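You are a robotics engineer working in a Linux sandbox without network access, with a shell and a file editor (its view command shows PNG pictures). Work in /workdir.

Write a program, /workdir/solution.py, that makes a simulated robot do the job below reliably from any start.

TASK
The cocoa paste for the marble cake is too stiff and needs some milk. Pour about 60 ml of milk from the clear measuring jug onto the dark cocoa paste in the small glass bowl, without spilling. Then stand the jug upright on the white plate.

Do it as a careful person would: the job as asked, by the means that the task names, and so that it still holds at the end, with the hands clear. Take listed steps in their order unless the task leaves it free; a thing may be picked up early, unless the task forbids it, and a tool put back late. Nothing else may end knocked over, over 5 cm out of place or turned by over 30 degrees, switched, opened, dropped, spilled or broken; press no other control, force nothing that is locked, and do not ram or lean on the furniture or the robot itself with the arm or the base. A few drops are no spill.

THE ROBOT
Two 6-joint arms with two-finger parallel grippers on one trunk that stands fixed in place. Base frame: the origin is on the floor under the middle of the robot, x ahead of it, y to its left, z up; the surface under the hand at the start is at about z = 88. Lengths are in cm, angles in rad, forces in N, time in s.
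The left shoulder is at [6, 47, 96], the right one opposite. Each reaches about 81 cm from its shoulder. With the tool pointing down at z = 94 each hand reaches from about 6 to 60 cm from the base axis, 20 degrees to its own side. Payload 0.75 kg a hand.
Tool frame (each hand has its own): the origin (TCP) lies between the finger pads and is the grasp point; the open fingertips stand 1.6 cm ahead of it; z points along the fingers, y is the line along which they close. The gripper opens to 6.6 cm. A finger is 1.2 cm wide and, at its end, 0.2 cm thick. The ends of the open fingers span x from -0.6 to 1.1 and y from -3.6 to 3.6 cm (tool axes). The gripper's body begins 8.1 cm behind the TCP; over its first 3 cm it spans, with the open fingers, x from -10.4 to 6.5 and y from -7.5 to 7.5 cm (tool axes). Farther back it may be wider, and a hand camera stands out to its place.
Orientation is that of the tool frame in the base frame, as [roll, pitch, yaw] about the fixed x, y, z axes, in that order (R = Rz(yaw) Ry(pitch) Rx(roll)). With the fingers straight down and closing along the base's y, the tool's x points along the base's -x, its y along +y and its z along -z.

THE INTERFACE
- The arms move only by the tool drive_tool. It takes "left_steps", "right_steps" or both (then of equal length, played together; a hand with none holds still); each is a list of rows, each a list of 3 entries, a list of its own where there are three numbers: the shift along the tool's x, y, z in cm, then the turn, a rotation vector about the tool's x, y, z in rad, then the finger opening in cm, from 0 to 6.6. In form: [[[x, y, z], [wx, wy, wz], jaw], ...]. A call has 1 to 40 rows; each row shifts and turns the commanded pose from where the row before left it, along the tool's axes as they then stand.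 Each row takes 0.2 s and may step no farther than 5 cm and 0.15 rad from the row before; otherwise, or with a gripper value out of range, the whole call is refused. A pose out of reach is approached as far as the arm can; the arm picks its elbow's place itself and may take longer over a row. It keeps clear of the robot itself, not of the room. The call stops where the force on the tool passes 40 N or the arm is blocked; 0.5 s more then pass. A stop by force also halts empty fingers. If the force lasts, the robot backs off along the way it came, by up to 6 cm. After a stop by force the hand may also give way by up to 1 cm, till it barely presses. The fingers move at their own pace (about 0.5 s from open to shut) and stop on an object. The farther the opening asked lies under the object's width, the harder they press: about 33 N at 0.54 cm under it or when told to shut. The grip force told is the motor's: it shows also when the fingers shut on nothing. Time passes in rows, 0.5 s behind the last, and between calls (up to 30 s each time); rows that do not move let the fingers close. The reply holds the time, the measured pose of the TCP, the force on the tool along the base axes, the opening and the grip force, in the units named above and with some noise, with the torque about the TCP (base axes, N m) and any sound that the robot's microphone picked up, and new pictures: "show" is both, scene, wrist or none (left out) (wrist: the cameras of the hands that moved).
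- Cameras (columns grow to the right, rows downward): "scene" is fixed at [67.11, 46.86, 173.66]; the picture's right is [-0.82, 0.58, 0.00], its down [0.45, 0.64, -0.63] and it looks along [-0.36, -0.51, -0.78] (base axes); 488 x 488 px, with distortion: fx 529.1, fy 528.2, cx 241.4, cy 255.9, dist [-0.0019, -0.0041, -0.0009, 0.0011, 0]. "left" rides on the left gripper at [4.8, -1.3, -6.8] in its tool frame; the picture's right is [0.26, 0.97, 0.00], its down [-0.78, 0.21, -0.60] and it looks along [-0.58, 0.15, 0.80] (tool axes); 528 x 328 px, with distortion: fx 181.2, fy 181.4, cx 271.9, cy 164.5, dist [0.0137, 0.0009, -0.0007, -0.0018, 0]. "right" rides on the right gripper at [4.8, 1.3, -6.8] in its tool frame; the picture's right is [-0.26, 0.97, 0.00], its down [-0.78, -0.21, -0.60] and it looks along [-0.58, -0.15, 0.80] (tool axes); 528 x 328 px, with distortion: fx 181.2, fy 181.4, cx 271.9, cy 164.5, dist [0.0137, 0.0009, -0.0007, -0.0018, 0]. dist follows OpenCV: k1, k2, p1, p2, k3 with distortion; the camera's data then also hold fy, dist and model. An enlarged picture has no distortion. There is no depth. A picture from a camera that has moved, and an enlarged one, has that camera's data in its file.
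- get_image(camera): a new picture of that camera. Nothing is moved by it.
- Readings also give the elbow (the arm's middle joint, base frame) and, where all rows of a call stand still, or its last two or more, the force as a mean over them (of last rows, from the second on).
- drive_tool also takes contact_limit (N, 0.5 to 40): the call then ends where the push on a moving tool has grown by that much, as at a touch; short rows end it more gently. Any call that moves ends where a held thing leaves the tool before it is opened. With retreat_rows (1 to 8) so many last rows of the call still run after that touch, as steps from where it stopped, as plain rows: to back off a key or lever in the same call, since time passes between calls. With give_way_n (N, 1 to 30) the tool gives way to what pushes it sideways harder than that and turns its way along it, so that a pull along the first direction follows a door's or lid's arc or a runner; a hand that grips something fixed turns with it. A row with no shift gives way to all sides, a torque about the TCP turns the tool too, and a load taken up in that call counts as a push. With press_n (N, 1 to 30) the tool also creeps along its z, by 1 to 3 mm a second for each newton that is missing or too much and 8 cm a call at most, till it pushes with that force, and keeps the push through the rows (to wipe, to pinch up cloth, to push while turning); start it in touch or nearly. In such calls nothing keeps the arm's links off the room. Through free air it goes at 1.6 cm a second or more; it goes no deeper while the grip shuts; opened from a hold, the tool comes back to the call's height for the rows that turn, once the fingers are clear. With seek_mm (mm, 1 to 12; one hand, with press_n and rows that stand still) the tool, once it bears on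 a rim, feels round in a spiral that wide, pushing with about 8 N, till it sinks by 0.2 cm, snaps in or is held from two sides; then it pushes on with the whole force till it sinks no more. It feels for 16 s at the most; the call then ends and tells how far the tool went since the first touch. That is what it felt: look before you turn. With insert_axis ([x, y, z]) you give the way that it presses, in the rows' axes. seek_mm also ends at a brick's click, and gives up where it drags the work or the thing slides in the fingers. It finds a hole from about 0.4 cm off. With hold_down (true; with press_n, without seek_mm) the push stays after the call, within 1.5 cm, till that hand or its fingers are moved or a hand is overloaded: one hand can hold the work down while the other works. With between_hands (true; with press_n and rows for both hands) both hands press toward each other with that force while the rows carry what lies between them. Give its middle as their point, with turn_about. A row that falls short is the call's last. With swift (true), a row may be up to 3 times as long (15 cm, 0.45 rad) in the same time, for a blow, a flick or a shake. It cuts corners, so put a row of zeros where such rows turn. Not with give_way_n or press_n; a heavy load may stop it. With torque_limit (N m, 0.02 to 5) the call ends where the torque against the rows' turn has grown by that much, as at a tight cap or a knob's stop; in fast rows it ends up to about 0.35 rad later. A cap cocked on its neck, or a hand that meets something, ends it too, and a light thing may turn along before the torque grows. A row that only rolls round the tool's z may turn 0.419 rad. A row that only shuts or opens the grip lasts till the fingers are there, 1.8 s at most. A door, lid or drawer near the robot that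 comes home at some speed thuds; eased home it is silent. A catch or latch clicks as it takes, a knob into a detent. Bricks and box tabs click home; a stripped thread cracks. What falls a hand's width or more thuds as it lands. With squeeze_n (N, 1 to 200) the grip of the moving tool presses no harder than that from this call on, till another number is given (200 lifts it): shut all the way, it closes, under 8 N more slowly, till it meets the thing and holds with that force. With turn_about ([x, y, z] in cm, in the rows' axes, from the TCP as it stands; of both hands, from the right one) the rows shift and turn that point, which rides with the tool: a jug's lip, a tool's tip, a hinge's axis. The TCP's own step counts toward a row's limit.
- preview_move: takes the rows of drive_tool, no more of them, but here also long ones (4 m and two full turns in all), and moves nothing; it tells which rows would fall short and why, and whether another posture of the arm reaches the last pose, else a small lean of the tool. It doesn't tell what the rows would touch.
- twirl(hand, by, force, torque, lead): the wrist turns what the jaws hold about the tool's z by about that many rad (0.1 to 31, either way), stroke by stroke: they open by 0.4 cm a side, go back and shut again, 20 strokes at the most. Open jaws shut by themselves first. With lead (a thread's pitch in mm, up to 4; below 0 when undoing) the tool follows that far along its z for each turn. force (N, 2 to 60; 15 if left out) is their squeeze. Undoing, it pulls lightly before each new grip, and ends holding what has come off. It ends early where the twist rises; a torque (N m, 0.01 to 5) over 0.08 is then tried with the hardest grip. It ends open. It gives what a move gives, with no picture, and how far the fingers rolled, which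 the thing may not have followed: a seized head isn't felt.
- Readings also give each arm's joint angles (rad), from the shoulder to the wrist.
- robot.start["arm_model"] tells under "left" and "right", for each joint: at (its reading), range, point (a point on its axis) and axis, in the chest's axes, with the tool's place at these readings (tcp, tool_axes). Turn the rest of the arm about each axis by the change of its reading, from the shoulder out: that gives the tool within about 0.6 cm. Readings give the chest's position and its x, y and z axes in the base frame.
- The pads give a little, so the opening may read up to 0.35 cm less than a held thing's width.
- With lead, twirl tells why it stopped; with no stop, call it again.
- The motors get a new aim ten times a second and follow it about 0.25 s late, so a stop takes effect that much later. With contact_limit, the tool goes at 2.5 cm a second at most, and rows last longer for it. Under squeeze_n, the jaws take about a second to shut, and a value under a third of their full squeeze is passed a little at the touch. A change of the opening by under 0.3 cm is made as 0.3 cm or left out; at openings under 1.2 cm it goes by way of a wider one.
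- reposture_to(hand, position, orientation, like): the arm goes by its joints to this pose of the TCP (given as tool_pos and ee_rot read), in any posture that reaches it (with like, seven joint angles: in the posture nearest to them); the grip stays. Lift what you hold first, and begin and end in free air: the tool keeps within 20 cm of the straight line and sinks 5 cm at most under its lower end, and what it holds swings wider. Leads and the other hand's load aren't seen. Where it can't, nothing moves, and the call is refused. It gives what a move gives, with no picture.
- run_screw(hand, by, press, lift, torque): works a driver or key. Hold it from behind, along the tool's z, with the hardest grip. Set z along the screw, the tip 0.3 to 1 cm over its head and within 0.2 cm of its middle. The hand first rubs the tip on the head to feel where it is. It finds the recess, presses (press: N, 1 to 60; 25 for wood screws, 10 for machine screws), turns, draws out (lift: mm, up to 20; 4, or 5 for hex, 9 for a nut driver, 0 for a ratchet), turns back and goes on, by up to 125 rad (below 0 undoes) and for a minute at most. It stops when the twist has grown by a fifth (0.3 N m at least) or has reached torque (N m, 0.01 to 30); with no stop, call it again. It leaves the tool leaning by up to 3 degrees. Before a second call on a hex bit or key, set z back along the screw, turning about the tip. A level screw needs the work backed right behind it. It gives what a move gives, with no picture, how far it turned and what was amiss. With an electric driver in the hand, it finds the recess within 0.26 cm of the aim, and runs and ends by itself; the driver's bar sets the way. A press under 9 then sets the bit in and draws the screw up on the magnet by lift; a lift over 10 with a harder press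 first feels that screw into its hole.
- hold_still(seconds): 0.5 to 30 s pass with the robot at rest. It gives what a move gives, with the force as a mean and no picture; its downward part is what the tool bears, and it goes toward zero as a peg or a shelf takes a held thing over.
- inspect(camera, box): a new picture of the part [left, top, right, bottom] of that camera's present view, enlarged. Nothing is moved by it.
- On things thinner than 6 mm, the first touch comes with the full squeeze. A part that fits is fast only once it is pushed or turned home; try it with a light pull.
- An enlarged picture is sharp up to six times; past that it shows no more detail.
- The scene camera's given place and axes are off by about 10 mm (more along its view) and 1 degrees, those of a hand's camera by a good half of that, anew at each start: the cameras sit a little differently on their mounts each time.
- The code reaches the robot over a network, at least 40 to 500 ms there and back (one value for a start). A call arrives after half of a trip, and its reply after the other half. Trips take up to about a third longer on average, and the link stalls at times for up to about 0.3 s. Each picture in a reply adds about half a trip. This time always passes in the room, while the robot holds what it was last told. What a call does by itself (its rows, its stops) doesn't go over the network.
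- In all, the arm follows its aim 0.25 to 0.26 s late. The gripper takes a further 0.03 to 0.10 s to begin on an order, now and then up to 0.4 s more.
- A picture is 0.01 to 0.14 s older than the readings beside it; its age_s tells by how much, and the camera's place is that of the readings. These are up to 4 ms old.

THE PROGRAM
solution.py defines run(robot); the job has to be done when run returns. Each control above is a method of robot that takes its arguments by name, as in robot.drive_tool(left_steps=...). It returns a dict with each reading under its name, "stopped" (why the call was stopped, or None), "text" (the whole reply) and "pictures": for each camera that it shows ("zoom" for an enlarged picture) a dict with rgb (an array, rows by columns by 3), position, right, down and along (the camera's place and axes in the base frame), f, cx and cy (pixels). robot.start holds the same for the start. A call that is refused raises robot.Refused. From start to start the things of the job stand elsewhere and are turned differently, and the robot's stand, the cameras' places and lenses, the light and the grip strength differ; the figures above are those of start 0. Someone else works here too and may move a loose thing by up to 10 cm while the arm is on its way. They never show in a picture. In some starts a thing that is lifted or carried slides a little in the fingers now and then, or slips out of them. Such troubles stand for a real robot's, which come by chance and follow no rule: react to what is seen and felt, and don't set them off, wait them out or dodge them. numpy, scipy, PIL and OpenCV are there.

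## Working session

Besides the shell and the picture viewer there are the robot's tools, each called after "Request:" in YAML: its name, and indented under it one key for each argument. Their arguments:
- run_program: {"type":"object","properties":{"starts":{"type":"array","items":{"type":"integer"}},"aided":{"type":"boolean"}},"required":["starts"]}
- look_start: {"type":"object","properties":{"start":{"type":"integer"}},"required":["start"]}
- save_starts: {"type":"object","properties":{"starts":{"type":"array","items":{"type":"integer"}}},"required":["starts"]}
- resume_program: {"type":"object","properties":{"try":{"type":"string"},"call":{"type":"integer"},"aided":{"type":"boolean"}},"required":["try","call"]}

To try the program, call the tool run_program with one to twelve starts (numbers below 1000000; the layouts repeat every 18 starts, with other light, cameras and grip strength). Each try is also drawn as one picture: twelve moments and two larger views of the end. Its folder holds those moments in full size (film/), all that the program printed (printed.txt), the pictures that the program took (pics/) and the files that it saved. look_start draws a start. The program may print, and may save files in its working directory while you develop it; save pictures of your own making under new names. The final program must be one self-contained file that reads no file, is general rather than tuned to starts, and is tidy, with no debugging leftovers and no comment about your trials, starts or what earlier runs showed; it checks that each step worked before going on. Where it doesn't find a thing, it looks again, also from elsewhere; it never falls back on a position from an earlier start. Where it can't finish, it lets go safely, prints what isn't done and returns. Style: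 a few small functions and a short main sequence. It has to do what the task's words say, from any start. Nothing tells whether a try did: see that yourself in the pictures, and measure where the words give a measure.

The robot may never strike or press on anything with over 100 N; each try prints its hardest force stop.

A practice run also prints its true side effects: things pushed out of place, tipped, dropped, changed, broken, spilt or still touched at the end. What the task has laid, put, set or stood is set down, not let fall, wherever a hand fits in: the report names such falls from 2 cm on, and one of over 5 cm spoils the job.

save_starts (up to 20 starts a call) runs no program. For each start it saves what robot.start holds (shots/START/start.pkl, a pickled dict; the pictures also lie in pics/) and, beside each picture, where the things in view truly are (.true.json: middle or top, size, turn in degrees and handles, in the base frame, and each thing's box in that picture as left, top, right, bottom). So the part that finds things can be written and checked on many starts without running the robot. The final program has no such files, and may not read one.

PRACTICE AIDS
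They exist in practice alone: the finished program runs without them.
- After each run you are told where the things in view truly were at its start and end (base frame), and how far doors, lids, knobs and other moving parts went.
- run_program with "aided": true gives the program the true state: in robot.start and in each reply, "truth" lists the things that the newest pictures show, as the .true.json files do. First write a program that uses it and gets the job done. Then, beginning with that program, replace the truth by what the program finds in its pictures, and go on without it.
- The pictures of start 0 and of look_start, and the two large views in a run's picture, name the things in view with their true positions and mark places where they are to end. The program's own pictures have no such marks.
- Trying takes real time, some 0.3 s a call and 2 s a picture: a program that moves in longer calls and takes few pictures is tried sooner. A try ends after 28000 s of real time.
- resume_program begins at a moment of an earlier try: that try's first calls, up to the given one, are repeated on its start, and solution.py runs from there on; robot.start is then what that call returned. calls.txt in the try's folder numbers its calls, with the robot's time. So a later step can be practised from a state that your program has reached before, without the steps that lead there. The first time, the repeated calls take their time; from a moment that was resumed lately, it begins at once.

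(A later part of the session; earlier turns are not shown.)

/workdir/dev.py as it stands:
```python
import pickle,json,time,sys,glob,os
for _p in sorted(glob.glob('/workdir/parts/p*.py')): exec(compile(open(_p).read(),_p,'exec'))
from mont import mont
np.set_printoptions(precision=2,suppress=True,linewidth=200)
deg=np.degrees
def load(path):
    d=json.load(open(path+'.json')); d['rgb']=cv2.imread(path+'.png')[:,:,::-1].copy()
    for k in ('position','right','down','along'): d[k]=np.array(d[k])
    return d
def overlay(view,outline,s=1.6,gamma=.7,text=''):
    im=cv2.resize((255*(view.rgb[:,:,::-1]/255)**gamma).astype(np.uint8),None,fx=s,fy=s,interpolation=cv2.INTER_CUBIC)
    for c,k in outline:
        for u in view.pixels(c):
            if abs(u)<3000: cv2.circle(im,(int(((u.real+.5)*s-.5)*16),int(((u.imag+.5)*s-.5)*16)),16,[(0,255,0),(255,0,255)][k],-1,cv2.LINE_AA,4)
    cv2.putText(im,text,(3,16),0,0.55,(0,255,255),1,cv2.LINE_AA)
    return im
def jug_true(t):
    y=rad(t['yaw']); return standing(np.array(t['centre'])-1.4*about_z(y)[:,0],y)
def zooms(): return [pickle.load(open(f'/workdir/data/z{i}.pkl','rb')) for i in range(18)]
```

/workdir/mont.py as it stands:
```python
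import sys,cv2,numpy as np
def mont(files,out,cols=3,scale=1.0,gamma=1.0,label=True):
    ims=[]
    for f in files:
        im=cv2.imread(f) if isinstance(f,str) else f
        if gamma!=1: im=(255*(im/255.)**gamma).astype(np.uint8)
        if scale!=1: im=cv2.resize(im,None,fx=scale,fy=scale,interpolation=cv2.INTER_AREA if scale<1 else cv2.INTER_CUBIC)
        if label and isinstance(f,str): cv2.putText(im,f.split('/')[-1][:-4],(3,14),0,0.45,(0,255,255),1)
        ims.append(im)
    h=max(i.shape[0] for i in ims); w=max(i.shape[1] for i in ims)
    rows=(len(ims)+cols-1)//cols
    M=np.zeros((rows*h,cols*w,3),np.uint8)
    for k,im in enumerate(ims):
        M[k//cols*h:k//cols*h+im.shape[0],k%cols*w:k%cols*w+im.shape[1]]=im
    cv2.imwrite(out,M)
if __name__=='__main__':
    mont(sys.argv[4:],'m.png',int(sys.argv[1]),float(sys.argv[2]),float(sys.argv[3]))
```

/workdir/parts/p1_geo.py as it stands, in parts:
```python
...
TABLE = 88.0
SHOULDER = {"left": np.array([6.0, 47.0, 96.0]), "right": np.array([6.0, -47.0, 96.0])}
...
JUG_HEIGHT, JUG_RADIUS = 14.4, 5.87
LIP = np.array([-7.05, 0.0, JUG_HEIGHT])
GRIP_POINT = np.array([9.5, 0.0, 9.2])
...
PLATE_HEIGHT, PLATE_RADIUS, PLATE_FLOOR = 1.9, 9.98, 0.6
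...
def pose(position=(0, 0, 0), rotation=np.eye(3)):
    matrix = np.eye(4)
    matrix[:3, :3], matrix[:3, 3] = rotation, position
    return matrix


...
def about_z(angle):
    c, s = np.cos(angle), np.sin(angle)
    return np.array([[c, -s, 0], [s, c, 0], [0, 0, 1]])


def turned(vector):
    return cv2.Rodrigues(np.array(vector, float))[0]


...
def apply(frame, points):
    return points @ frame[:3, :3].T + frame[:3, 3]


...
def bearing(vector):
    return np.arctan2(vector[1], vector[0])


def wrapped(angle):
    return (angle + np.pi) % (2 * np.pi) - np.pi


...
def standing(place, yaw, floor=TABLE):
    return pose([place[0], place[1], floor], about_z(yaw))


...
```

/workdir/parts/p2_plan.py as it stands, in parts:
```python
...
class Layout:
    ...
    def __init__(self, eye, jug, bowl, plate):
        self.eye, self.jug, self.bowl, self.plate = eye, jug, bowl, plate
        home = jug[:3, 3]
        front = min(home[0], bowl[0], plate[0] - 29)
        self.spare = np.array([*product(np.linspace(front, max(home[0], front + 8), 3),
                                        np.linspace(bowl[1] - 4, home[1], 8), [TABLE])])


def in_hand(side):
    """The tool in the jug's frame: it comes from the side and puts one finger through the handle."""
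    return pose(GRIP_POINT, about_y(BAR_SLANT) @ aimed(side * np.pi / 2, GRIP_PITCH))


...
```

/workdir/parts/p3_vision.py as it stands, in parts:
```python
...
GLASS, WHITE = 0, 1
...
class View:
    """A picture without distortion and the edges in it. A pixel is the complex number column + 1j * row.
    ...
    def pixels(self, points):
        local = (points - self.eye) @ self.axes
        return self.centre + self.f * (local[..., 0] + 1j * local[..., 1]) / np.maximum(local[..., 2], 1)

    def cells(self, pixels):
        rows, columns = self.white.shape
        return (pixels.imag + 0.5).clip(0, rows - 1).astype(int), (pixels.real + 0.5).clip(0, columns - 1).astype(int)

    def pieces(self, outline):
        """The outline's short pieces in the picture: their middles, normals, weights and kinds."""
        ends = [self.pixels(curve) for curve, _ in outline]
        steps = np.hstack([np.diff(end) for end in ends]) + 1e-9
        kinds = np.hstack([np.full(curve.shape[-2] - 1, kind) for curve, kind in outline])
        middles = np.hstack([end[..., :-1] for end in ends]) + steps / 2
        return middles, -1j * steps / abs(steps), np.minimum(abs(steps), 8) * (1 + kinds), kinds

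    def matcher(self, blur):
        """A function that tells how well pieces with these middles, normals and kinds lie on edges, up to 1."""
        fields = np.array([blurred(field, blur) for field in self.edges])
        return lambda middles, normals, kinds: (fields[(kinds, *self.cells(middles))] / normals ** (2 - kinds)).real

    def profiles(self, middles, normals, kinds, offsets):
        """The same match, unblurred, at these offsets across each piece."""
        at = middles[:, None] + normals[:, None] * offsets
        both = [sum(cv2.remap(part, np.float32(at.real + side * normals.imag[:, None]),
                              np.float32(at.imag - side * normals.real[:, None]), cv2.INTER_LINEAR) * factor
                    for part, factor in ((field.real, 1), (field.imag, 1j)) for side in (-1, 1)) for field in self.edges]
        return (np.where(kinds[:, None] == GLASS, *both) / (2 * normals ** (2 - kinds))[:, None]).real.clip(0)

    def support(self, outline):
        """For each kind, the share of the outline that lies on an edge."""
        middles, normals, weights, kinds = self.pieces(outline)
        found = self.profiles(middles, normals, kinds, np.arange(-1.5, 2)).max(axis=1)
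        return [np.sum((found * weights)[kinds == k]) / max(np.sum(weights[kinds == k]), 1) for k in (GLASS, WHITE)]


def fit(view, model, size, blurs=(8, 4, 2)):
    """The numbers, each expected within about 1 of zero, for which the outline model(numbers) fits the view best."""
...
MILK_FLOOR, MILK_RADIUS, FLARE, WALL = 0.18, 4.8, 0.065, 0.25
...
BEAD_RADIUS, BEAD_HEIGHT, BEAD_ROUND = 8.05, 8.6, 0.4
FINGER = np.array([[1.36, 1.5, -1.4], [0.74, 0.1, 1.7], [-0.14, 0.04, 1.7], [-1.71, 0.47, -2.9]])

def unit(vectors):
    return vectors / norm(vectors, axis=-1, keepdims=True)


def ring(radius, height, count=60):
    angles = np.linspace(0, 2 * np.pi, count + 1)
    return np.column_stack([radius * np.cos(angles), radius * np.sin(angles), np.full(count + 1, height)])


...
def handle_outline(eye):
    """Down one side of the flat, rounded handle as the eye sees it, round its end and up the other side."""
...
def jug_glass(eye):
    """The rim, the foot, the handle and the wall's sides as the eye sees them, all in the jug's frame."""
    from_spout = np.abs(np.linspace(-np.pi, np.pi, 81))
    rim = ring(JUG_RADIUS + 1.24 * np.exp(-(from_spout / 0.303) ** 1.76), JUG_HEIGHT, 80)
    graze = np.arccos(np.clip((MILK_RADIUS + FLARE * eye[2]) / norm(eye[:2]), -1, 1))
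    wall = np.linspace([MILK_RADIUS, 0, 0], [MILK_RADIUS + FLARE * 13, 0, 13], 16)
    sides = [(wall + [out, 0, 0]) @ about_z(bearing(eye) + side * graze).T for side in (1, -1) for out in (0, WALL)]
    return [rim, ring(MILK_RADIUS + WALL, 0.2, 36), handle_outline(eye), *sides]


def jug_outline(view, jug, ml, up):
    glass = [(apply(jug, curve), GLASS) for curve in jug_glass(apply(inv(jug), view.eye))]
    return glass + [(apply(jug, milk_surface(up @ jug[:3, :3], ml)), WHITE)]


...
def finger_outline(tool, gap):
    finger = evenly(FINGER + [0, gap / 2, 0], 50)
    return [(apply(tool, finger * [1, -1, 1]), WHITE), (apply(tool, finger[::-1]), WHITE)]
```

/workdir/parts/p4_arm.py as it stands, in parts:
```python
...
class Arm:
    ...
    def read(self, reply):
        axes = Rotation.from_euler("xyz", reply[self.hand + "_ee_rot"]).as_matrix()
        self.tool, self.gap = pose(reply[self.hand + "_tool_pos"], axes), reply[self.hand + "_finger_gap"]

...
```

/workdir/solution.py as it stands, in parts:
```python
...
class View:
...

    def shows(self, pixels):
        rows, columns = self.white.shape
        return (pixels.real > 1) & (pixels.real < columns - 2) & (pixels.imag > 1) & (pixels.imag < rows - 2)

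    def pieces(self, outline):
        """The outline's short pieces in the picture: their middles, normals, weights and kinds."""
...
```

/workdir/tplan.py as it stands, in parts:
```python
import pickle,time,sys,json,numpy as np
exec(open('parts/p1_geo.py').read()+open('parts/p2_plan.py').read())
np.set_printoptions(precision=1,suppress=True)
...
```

```bash
cd /workdir
python3 - <<'E'
import re
s=open('parts/p2_plan.py').read()
old=s[s.index("        home = jug[:3, 3]"):s.index("def in_hand")]
new='''        home = jug[:3, 3]
        front = min(home[0], bowl[0], plate[0] - 30)
        self.spare = np.array([*product(np.linspace(front, max(home[0], front + 8), 3),
                                        np.linspace(bowl[1] - 4, max(home[1], plate[1]), 10), [TABLE])])


'''
open('parts/p2_plan.py','w').write(s.replace(old,new))
E
cat > parts/p3b_eyes.py <<'E'


# ---------------------------------------------------------------- finding the things

Thing = namedtuple("Thing", "name rings outline least_support")
JUG = Thing("jug", [(4.9, 1.6, WHITE), (4.9, 1.6, WHITE), (JUG_RADIUS, JUG_HEIGHT, GLASS)], jug_outline, 0.4)
BOWL = Thing("bowl", [(BEAD_RADIUS, BEAD_HEIGHT, GLASS)], bowl_outline, 0.55)
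PLATE = Thing("plate", [(PLATE_RADIUS, PLATE_HEIGHT, WHITE)], plate_outline, 0.3)
Sighting = namedtuple("Sighting", "jug ml glass white")
USUAL_ML = 115.0


def search(view, thing, near, others):
    """The place on the table where the thing's rings match best: near its last place, if any, and off the others."""
    places = np.mgrid[22:84:0.5, -46:44:0.5, TABLE:TABLE + 1].reshape(3, -1).T
    for other in others:
        places = places[norm(places - other, axis=1) > 11]
    if near is not None:
        places = places[norm(places - near, axis=1) < 14]
    middles, normals, _, kinds = view.pieces([(places[:, None] + ring(r, z, 30), kind) for r, z, kind in thing.rings])
    scores = view.matcher(2)(middles, normals, kinds).sum(axis=1) / view.shows(middles).sum(axis=1).clip(0.6 * len(kinds))
    if thing is BOWL and near is None:
        scores -= view.white[view.cells(view.pixels(places[:, None] + ring(2, 3, 8)))].mean(axis=1) / 400
    return places[np.argmax(scores)]


def fit_round(view, thing, guess):
    """The bowl's or the plate's place, and how well its outline is seen there."""
    def place(x):
        return guess + [x[0], x[1], 0] + x[2] * unit(guess - view.eye)

    found = place(fit(view, lambda x: thing.outline(view, place(x)), 3, (12, 6, 3)))
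    return found, max(view.support(thing.outline(view, found)))


def fit_jug(view, guess, ml, doubt, held=False, outline=jug_outline):
    """A sighting of the jug near the guess. doubt: how far off its place, its axes and its ml may be."""
    pivot = GRIP_POINT if held else np.array([0, 0, JUG_HEIGHT / 2])
    ray = unit(apply(guess, pivot) - view.eye)

    def state(x):
        turn = pose(pivot, turned(doubt[1] * x[4:7])) @ pose(-pivot)
        jug = pose(doubt[0] * x[:3] + x[3] * ray) @ guess @ turn
        return jug, ml + doubt[2] * x[7], unit(np.r_[0.012 * x[8:], 1]) if held else jug[:3, 2]

    found = state(fit(view, lambda x: outline(view, *state(x)), 8 + 2 * held, (16, 8, 4, 2)))
    return Sighting(*found[:2], *view.support(outline(view, *found)))


def fit_standing_jug(view, place):
    """First the jug's round body, then the way its handle points, then all of it."""
    def without_handle(*state):
        return jug_outline(*state)[1:]

    def handle_match(jug):
        middles, normals, weights, kinds = view.pieces(jug_outline(view, jug, body.ml, jug[:3, 2])[:2])
        return match(middles, normals, kinds) @ weights / np.sqrt(weights.sum())

    body = fit_jug(view, standing(place, 0), USUAL_ML, (0.8, rad(1), 25), outline=without_handle)
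    match = view.matcher(2)
    guess = max((body.jug @ pose(rotation=about_z(yaw)) for yaw in rad(np.arange(0, 360, 2))), key=handle_match)
    return fit_jug(view, guess, body.ml, (0.3, rad(1.5), 15))


class Eyes:
    """The cameras, and how far each has been found to sit from its given place."""

    def __init__(self, robot):
        self.robot = robot
        self.whole = {camera: View(picture) for camera, picture in robot.start["pictures"].items()}
        self.offset = {camera: np.zeros(3) for camera in self.whole}

    def look(self, camera, point=None):
        """All that the camera sees, or a close-up round a point of its last whole view."""
        whole = self.whole[camera]
        size = np.array(whole.white.shape[::-1])
        box = [0, 0, *size]
        if point is not None:
            pixel, half = whole.pixels(point), min(12.5 * whole.f / norm(point - whole.eye), size.min() / 2)
            middle = np.clip([pixel.real, pixel.imag], half, size - half)
            box = [*(middle - half), *(middle + half)]
        view = View(self.robot.inspect(camera=camera, box=[int(side) for side in box])["pictures"]["zoom"])
        view.eye += view.axes @ self.offset[camera]
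        if point is None:
            self.whole[camera] = view
        return view

    def correct(self, camera, shift):
        self.whole[camera].eye += shift
        self.offset[camera] += shift @ self.whole[camera].axes

    def calibrate(self, arm):
        """Find where the hand's camera sits, from the fingers that it sees against the wall."""
        def fingers(x):
            return finger_outline(pose(-0.5 * x) @ arm.tool, arm.gap)

        view = self.look(arm.hand)
        x = fit(view, fingers, 3)
        if view.support(fingers(x))[WHITE] > 0.25:
            self.correct(arm.hand, 0.5 * x)

    def find(self, thing, camera, near=None, others=()):
        """The thing's pose on the table, or None if this camera doesn't show it."""
        place = search(self.look(camera), thing, near, others)
        view = self.look(camera, place + [0, 0, thing.rings[-1][1] / 2])
        if thing is JUG:
            seen = fit_standing_jug(view, place)
            return seen.jug if min(seen.glass, seen.white) > thing.least_support else None
        place, support = fit_round(view, thing, place)
        return pose(place) if support > thing.least_support else None
E
python3 - <<'E'
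s=open('/workdir/parts/p3_vision.py').read()
s=s.replace('''    def pieces(self, outline):''','''    def shows(self, pixels):
        rows, columns = self.white.shape
        return (abs(pixels.real - columns / 2) < columns / 2 - 2) & (abs(pixels.imag - rows / 2) < rows / 2 - 2)

    def pieces(self, outline):''')
s=s.replace('''    """The rim, the foot, the handle and the wall's sides as the eye sees them, all in the jug's frame."""''','''    """The handle, the rim, the foot and the wall's sides as the eye sees them, all in the jug's frame."""''')
s=s.replace("return [rim, ring(MILK_RADIUS + WALL, 0.2, 36), handle_outline(eye), *sides]","return [handle_outline(eye), rim, ring(MILK_RADIUS + WALL, 0.2, 36), *sides]")
s=s.replace('''        """For each kind, the share of the outline that lies on an edge."""
        middles, normals, weights, kinds = self.pieces(outline)
        found = self.profiles(middles, normals, kinds, np.arange(-1.5, 2)).max(axis=1)
        return [np.sum((found * weights)[kinds == k]) / max(np.sum(weights[kinds == k]), 1) for k in (GLASS, WHITE)]''','''        """For each kind, the share of the outline that lies on an edge. What is out of view counts less."""
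        middles, normals, weights, kinds = self.pieces(outline)
        found = self.profiles(middles, normals, kinds, np.arange(-1.5, 2)).max(axis=1) * weights
        weights = weights * (0.3 + 0.7 * self.shows(middles))
        return [found[kinds == k].sum() / max(weights[kinds == k].sum(), 1) for k in (GLASS, WHITE)]''')
open('/workdir/parts/p3_vision.py','w').write(s)
E
cat > t11.py <<'E'
from dev import *
Z=zooms(); out=[]
for i,z in enumerate(Z):
    v=View(z['measuring jug']); T=jug_true(z['truth']['measuring jug']); t0=time.time()
    w=View(pickle.load(open(f'shots/{i}/start.pkl','rb'))['pictures']['scene'])
    P=search(w,PLATE,None,[]); p=search(w,JUG,None,[P]); B=search(w,BOWL,None,[P,p])
    s=fit_standing_jug(v,p); e=s.jug[:3,3]-T[:3,3]; ray=unit(s.jug[:3,3]-v.eye)
    print(i,e,'ray',(e-ray*e[2]/ray[2])[:2],'yaw %.1f tilt %.1f ml %.0f g %.2f w %.2f'%(deg(wrapped(bearing(s.jug[:3,0])-bearing(T[:3,0]))),deg(np.arccos(s.jug[2,2])),s.ml,s.glass,s.white),end=' ')
    for th,n,g in ((BOWL,'small glass bowl',B),(PLATE,'side plate',P)):
        q,sup=fit_round(View(z[n]),th,g); print(q-[*z['truth'][n]['centre'][:2],88]-e,'%.2f'%sup,end=' ')
    print('%.1fs'%(time.time()-t0))
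M=pickle.load(open('data/mounts.pkl','rb'))
for i in range(12):
    L=pickle.load(open(f'runs/012_start{i}/log.pkl','rb'))
    for h in SHOULDER:
        d=L[h,3.6]; v=View(d['pic']); f=lambda x:finger_outline(pose(-0.5*x)@d['tool'],d['gap']); x=fit(v,f,3)
        print(i,h,0.5*x@d['tool'][:3,:3],M[2*i+(h=='right'),:3],'%.2f'%v.support(f(x))[1])
E
python3 t11.py; python3 tplan.py 12 13
```

```text
0 [-1.46 -2.    0.02] ray [-1.47 -2.  ] yaw 1.4 tilt 2.9 ml 49 g 0.80 w 0.50 [ 0.69  0.48 -0.19] 0.85 [ 0.59  0.45 -0.24] 0.74 1.7s
1 [-0.74 -0.62  0.36] ray [-0.62 -0.91] yaw 0.2 tilt 1.0 ml 97 g 0.81 w 0.80 [0.04 0.38 0.11] 0.86 [-0.06  0.24 -0.22] 0.79 1.5s
2 [1.69 0.56 0.24] ray [1.71 0.4 ] yaw -0.3 tilt 0.5 ml 97 g 0.85 w 0.77 [-0.08 -0.01 -0.37] 0.84 [-0.11  0.03  0.07] 0.86 1.8s
3 [-0.12 -0.1  -0.23] ray [-0.01 -0.29] yaw 0.3 tilt 0.6 ml 131 g 0.79 w 0.80 [ 0.28 -0.32  0.42] 0.90 [ 0.23 -0.25  0.46] 0.83 1.5s
4 [ 0.55  0.53 -0.8 ] ray [ 0.73 -0.48] yaw 0.3 tilt 1.3 ml 121 g 0.73 w 0.75 [ 0.05 -0.61  0.25] 0.85 [ 0.02 -0.53  0.53] 0.82 1.3s
5 [-1.13 -1.26 -0.53] ray [-0.92 -1.09] yaw -0.3 tilt 1.7 ml 125 g 0.81 w 0.67 [0.43 0.41 0.66] 0.89 [ 0.07  0.2  -0.14] 0.73 1.5s
6 [ 0.93  0.52 -0.77] ray [1.27 1.12] yaw -0.9 tilt 0.6 ml 100 g 0.77 w 0.74 [0.01 0.45 0.33] 0.85 [ 0.14 -0.09  0.56] 0.69 1.5s
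7 [ 0.03 -0.51 -1.62] ray [0.15 0.34] yaw -1.2 tilt 2.3 ml 58 g 0.87 w 0.56 [0.06 0.78 0.16] 0.83 [0.03 0.83 0.29] 0.81 1.5s
8 [1.49 0.56 0.04] ray [1.46 0.54] yaw 1.9 tilt 0.5 ml 129 g 0.84 w 0.76 [ 0.37 -0.22 -0.56] 0.89 [-0.08  0.42 -0.32] 0.70 1.3s
9 [-0.4  -0.03 -0.86] ray [ 0.06 -0.94] yaw 1.6 tilt 0.3 ml 111 g 0.72 w 0.81 [ 0.09 -0.09  0.15] 0.89 [ 0.04 -0.02  0.03] 0.84 1.3s
10 [-2.43 -0.42 -0.58] ray [-2.06  0.02] yaw -0.1 tilt 1.5 ml 132 g 0.73 w 0.72 [-0.1   0.3   0.05] 0.89 [0.05 0.41 0.22] 0.63 1.3s
11 [1.11 0.3  0.14] ray [1.03 0.42] yaw 0.0 tilt 0.9 ml 133 g 0.83 w 0.83 [ 0.08 -0.12 -0.26] 0.89 [ 0.11 -0.01  0.34] 0.87 1.4s
12 [ 0.72 -3.78 -0.28] ray [ 0.82 -4.  ] yaw 0.9 tilt 0.1 ml 87 g 0.75 w 0.73 [-0.1   0.29 -0.37] 0.89 [-0.04  0.34 -0.27] 0.83 1.3s
13 [ 0.36 -0.83 -0.21] ray [ 0.35 -0.73] yaw 1.1 tilt 0.5 ml 124 g 0.85 w 0.62 [0.16 0.31 0.06] 0.72 [-0.1   0.43  0.01] 0.82 1.5s
14 [0.51 1.73 2.18] ray [-0.81  3.3 ] yaw 0.6 tilt 1.8 ml 119 g 0.84 w 0.78 [ 0.02 -0.08 -1.05] 0.83 [ 0.01 -0.17 -0.  ] 0.81 1.6s
15 [-1.1   0.82  0.57] ray [-1.28  0.55] yaw -0.9 tilt 1.2 ml 138 g 0.79 w 0.63 [ 0.4  -0.1  -0.37] 0.89 [ 0.19  0.21 -0.26] 0.74 1.5s
16 [-1.74 -2.64 -0.59] ray [-1.44 -2.36] yaw -0.6 tilt 1.3 ml 141 g 0.78 w 0.70 [0.64 0.62 0.94] 0.89 [0.14 0.18 0.01] 0.75 1.6s
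17 [1.56 1.16 1.77] ray [0.91 0.07] yaw 1.1 tilt 1.3 ml 128 g 0.80 w 0.68 [0.8  0.64 0.3 ] 0.89 [ 0.13  0.56 -0.21] 0.74 1.7s
0 left [ 0.51 -0.03 -1.04] [ 0.22  0.02 -0.67] 0.68
0 right [ 0.34  0.53 -0.15] [0.07 0.48 0.13] 0.70
1 left [-0.17 -0.42  0.16] [-0.4  -0.37  0.4 ] 0.68
1 right [ 0.52 -0.06 -0.57] [ 0.29 -0.08 -0.37] 0.69
2 left [ 0.3  -0.11 -1.22] [ 0.06 -0.08 -0.85] 0.65
2 right [ 0.1  -0.64 -1.36] [-0.13 -0.65 -1.12] 0.59
3 left [ 0.31  0.09 -0.73] [ 0.03  0.13 -0.48] 0.63
3 right [-0.04 -0.43 -1.04] [-0.33 -0.49 -0.62] 0.57
4 left [-0.04  0.32 -1.  ] [-0.28  0.34 -0.77] 0.73
4 right [-0.2  -0.16 -0.34] [-0.45 -0.18 -0.1 ] 0.60
5 left [ 0.24 -0.32 -0.18] [-0.01 -0.24  0.01] 0.62
5 right [-0.43 -0.26 -0.77] [-0.67 -0.25 -0.46] 0.57
6 left [-0.21  0.25 -0.58] [-0.45  0.25 -0.29] 0.73
6 right [-0.4  -0.13 -0.92] [-0.66 -0.14 -0.57] 0.59
7 left [-0.63  0.72  0.21] [-0.85  0.68  0.35] 0.71
7 right [0.17 0.31 0.26] [-0.11  0.27  0.46] 0.59
8 left [ 0.25  0.55 -0.84] [-0.    0.53 -0.57] 0.53
8 right [ 1.05  0.02 -1.2 ] [ 0.73 -0.01 -0.88] 0.59
9 left [-0.7  -0.61 -0.15] [-0.93 -0.61  0.13] 0.70
9 right [ 0.72  0.44 -1.56] [ 0.5   0.39 -1.37] 0.71
10 left [-0.14  0.63 -0.16] [-0.4   0.63  0.17] 0.62
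10 right [-1.   -0.3   1.01] [-1.21 -0.3   1.2 ] 0.60
11 left [ 0.42  0.09 -0.49] [ 0.13  0.11 -0.21] 0.65
11 right [ 0.5  -0.14 -0.44] [ 0.17 -0.15 -0.07] 0.56
12 4  l-1(0.0) >[39,21,150](0.5) l+1(0.3) >[39,13,-90](0.0) r+1(1.0) POUR(2.3 y-120 d53 w1.3) >[39,13,-90](1.0) l+1(0.0) PLATE(1.2 y-140) 2.2s
```

```bash
cd /workdir && cat > t12.py <<'E'
from dev import *
import dev
Ls=[pickle.load(open(f'runs/012_start{i}/log.pkl','rb')) for i in range(12)]
F0=FINGER.copy()
V=[(View(L[h,3.6]['pic']),L[h,3.6]) for L in Ls for h in SHOULDER]
for dx,dy in ((0,0),(0,-.1),(-.2,-.1),(-.3,-.12),(-.1,-.08)):
    dev.FINGER[:]=F0+[dx,dy,0]; R=[]
    for v,d in V:
        f=lambda x:finger_outline(pose(-0.5*x)@d['tool'],d['gap']); x=fit(v,f,3); R.append([*(0.5*x@d['tool'][:3,:3]),v.support(f(x))[1]])
    print(dx,dy,np.mean(R,0),np.std(R,0))
Z=zooms(); old=dev.jug_outline
def new(view,jug,ml,up):
    eye=apply(inv(jug),view.eye)
    foot=ring(MILK_RADIUS,MILK_FLOOR,48)[14:35]@about_z(bearing(-eye)).T
    return old(view,jug,ml,up)+[(apply(jug,foot),WHITE)]
for name,fn in (('old',old),('new',new)):
    dev.jug_outline=fn; dev.fit_jug.__defaults__=(False,fn); R=[]; out=[]
    for i,z in enumerate(Z):
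        v=View(z['measuring jug']); T=jug_true(z['truth']['measuring jug'])
        w=View(pickle.load(open(f'shots/{i}/start.pkl','rb'))['pictures']['scene']); p=search(w,JUG,T[:3,3],[])
        s=fit_standing_jug(v,p); R.append([s.ml,deg(np.arccos(s.jug[2,2])),s.jug[2,3]-88,s.glass,s.white]); out.append(overlay(v,fn(v,s.jug,s.ml,s.jug[:3,2]),1.0,text='%d %.0f'%(i,s.ml)))
    print(name); print(np.array(R).T)
mont([out[i] for i in (0,7,5,13,15,16)],'m.png',3)
E
python3 t12.py
```

```text
0 0 [ 0.06  0.01 -0.55  0.64] [0.47 0.38 0.59 0.06]
0 -0.1 [-0.19  0.01  0.03  0.64] [0.45 0.38 0.57 0.06]
-0.2 -0.1 [-0.39  0.01  0.03  0.64] [0.45 0.38 0.57 0.06]
-0.3 -0.12 [-0.54  0.01  0.15  0.64] [0.44 0.38 0.56 0.06]
-0.1 -0.08 [-0.24  0.01 -0.09  0.64] [0.45 0.38 0.57 0.06]
old
[[ 25.57  95.75 106.08 131.7  123.22  24.31  93.06  34.71 133.05 109.17 129.62 133.43  87.16  49.04 123.16 134.41 135.99 131.74]
 [  2.9    1.19   0.34   0.63   1.03   3.77   0.99   2.73   0.5    0.22   1.53   0.93   0.17   3.2    1.76   1.09   1.39   1.16]
 [ -0.03   0.35   0.17  -0.27  -0.81  -1.34  -0.68  -1.61   0.03  -0.97  -0.58   0.1   -0.3   -0.82   2.13   0.5   -0.66   1.89]
 [  0.8    0.82   0.84   0.79   0.73   0.84   0.78   0.89   0.84   0.71   0.73   0.83   0.75   0.87   0.84   0.79   0.79   0.8 ]
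 [  0.55   0.81   0.76   0.8    0.75   0.62   0.74   0.54   0.75   0.81   0.73   0.83   0.72   0.5    0.79   0.57   0.67   0.66]]
new
[[ 25.71  91.77  17.28  87.79 126.56  24.94  12.34  52.23 143.4   10.12 139.41 139.54  15.55  68.92 133.81 135.09 135.09 110.7 ]
 [  2.53   3.47   2.63   4.23   0.94   3.93   2.77   2.32   0.24   3.13   1.24   0.93   1.93   2.54   1.01   1.12   1.49   1.39]
 [  0.06  -1.47  -1.19  -3.35  -0.69  -1.22  -2.97  -1.32   0.02  -4.54  -0.58   0.33  -2.67  -0.62   2.15   0.54  -0.59   1.74]
 [  0.74   0.82   0.8    0.7    0.72   0.84   0.79   0.85   0.82   0.73   0.72   0.83   0.75   0.81   0.84   0.79   0.78   0.81]
 [  0.53   0.35   0.58   0.31   0.64   0.63   0.71   0.57   0.68   0.51   0.63   0.76   0.52   0.53   0.67   0.51   0.55   0.5 ]]
```

View /workdir/m.png

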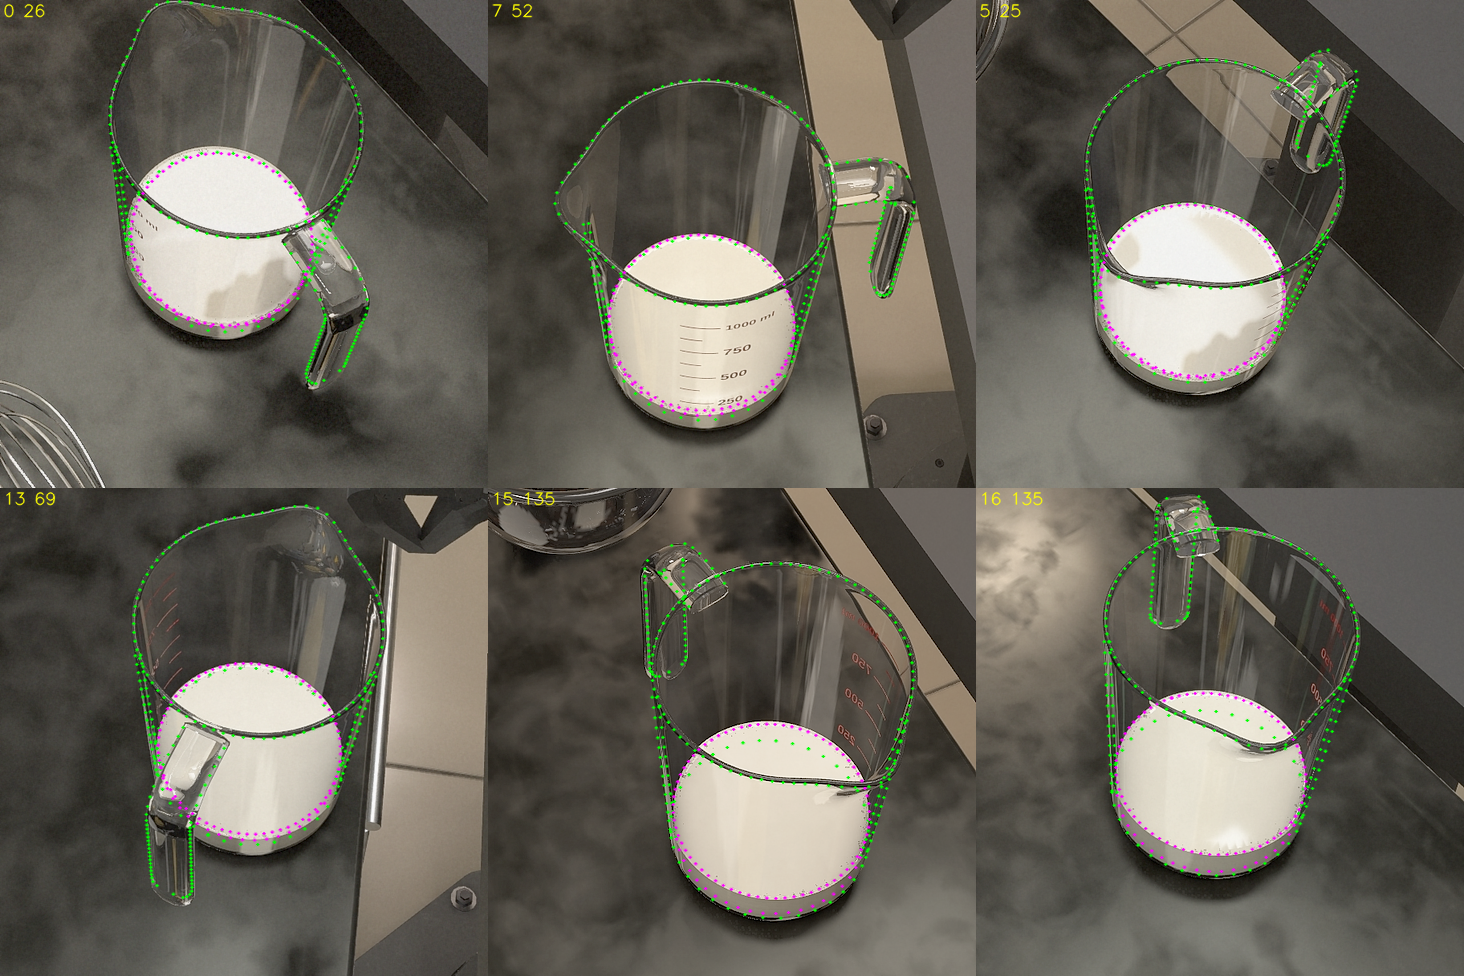

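```bash
cd /workdir && python3 - <<'E'
s=open('/workdir/parts/p3_vision.py').read()
s=s.replace("    return [handle_outline(eye), rim, ring(MILK_RADIUS + WALL, 0.2, 36), *sides]",
"    foot = ring(MILK_RADIUS + WALL, 0.2, 40)[10:31] @ about_z(bearing(-eye)).T\n    return [handle_outline(eye), rim, foot, *sides]")
s=s.replace("the rim, the foot and the wall's sides","the rim, the foot's near half and the wall's sides")
s=s.replace("FINGER = np.array([[1.36, 1.5, -1.4], [0.74, 0.1, 1.7], [-0.14, 0.04, 1.7], [-1.71, 0.47, -2.9]])","FINGER = np.array([[1.5, 1.41, -1.4], [0.88, 0.01, 1.7], [0.0, -0.05, 1.7], [-1.57, 0.38, -2.9]])")
open('/workdir/parts/p3_vision.py','w').write(s)
E
cat > t12.py <<'E'
from dev import *
import dev
Z=zooms()
for rep in range(2):
    R=[]; out=[]
    for i,z in enumerate(Z):
        v=View(z['measuring jug']); T=jug_true(z['truth']['measuring jug'])
        w=View(pickle.load(open(f'shots/{i}/start.pkl','rb'))['pictures']['scene']); p=search(w,JUG,T[:3,3],[])
        s=fit_standing_jug(v,p); R.append([s.ml,deg(np.arccos(s.jug[2,2])),s.jug[2,3]-88,s.glass,s.white]); out.append(overlay(v,jug_outline(v,s.jug,s.ml,s.jug[:3,2]),1.0,text='%d %.0f'%(i,s.ml)))
    print(np.array(R).T)
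D=pickle.load(open('data/fit3.pkl','rb')); rng=np.random.default_rng(1)
for path,J,ml in D:
    v=View(load(path)); held='008' in path; R=[]
    for k in range(8):
        G=pose(rng.normal(0,.8,3))@J@pose(GRIP_POINT,turned(rng.normal(0,rad(3),3)))@pose(-GRIP_POINT)
        s=fit_jug(v,G,ml+rng.normal(0,12),(1,rad(4),20),held); R.append([s.ml,deg(np.arccos(s.jug[2,2])),norm(apply(s.jug,LIP)-apply(J,LIP)),s.glass,s.white])
    print(path[-22:],'%.0f'%ml,np.median(R,0),np.ptp(R,axis=0))
E
python3 t12.py
```

```text
[[122.21  91.13  94.51 134.72 123.45 130.58  96.03 107.05 134.6  108.68 132.91 134.8   84.74 119.04 127.91 118.64 116.32 126.21]
 [  0.99   1.2    0.8    0.25   0.94   1.5    0.86   0.48   0.4    0.41   1.37   0.8    0.31   0.85   1.73   1.07   1.14   1.2 ]
 [  0.29   0.4    0.34  -0.43  -0.79  -0.58  -0.82  -1.18   0.    -0.87  -0.58   0.02  -0.28  -0.01   2.1    0.34  -0.64   1.69]
 [  0.81   0.87   0.89   0.85   0.76   0.85   0.83   0.9    0.88   0.77   0.78   0.88   0.79   0.88   0.89   0.85   0.84   0.84]
 [  0.61   0.82   0.79   0.8    0.75   0.68   0.74   0.63   0.75   0.81   0.74   0.84   0.73   0.66   0.77   0.48   0.5    0.66]]
[[122.61  93.47 100.28 133.8   78.37 116.03  98.12  99.01 132.58 113.47 132.06 146.16  87.6  117.98 116.05 169.36 136.54 140.6 ]
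 [  1.16   1.12   0.64   0.15   2.9    1.35   0.5    0.27   0.45   0.36   1.41   0.59   0.3    0.95   2.32   1.19   1.33   0.83]
 [  0.39   0.31   0.24  -0.43  -2.48  -0.58  -1.24  -1.08  -0.07  -0.89  -0.59   0.2   -0.23  -0.1    2.14   0.43  -0.66   1.55]
 [  0.81   0.87   0.89   0.85   0.74   0.84   0.79   0.9    0.88   0.78   0.78   0.88   0.78   0.9    0.88   0.84   0.84   0.83]
 [  0.61   0.81   0.77   0.8    0.64   0.68   0.73   0.65   0.76   0.8    0.74   0.81   0.73   0.64   0.79   0.52   0.67   0.66]]
8_start9/pics/022_zoom 104 [104.66  66.93   0.75   0.86   0.77] [0.11 0.01 0.02 0.   0.  ]
8_start9/pics/028_zoom 96 [100.88  70.21   0.8    0.86   0.74] [0.82 0.02 0.1  0.   0.01]
8_start9/pics/034_zoom 78 [83.68 72.68  0.81  0.85  0.76] [1.35 0.05 1.9  0.06 0.  ]
8_start9/pics/040_zoom 57 [59.75 74.98  2.13  0.81  0.74] [1.34 0.12 2.19 0.05 0.01]
8_start9/pics/046_zoom 41 [43.75 76.92  3.1   0.79  0.75] [1.86 0.15 2.33 0.04 0.  ]
8_start9/pics/052_zoom 27 [28.51 78.93  2.93  0.81  0.77] [1.58 0.21 2.42 0.05 0.  ]
8_start9/pics/058_zoom 15 [15.95 81.02  1.94  0.82  0.76] [1.14 0.29 2.65 0.04 0.  ]
8_start9/pics/064_zoom 5 [ 5.41 83.22  1.42  0.81  0.77] [14.68  0.64  1.96  0.    0.24]
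9_start5/pics/007_zoom 124 [131.1    1.23   0.37   0.61   0.76] [36.54  0.86  0.28  0.04  0.22]
9_start5/pics/012_zoom 117 [132.48   1.65   0.57   0.5    0.7 ] [31.47  4.43  0.98  0.11  0.39]
9_start5/pics/016_zoom 106 [116.59   5.24   0.8    0.37   0.4 ] [82.35  6.25  1.13  0.04  0.08]
```

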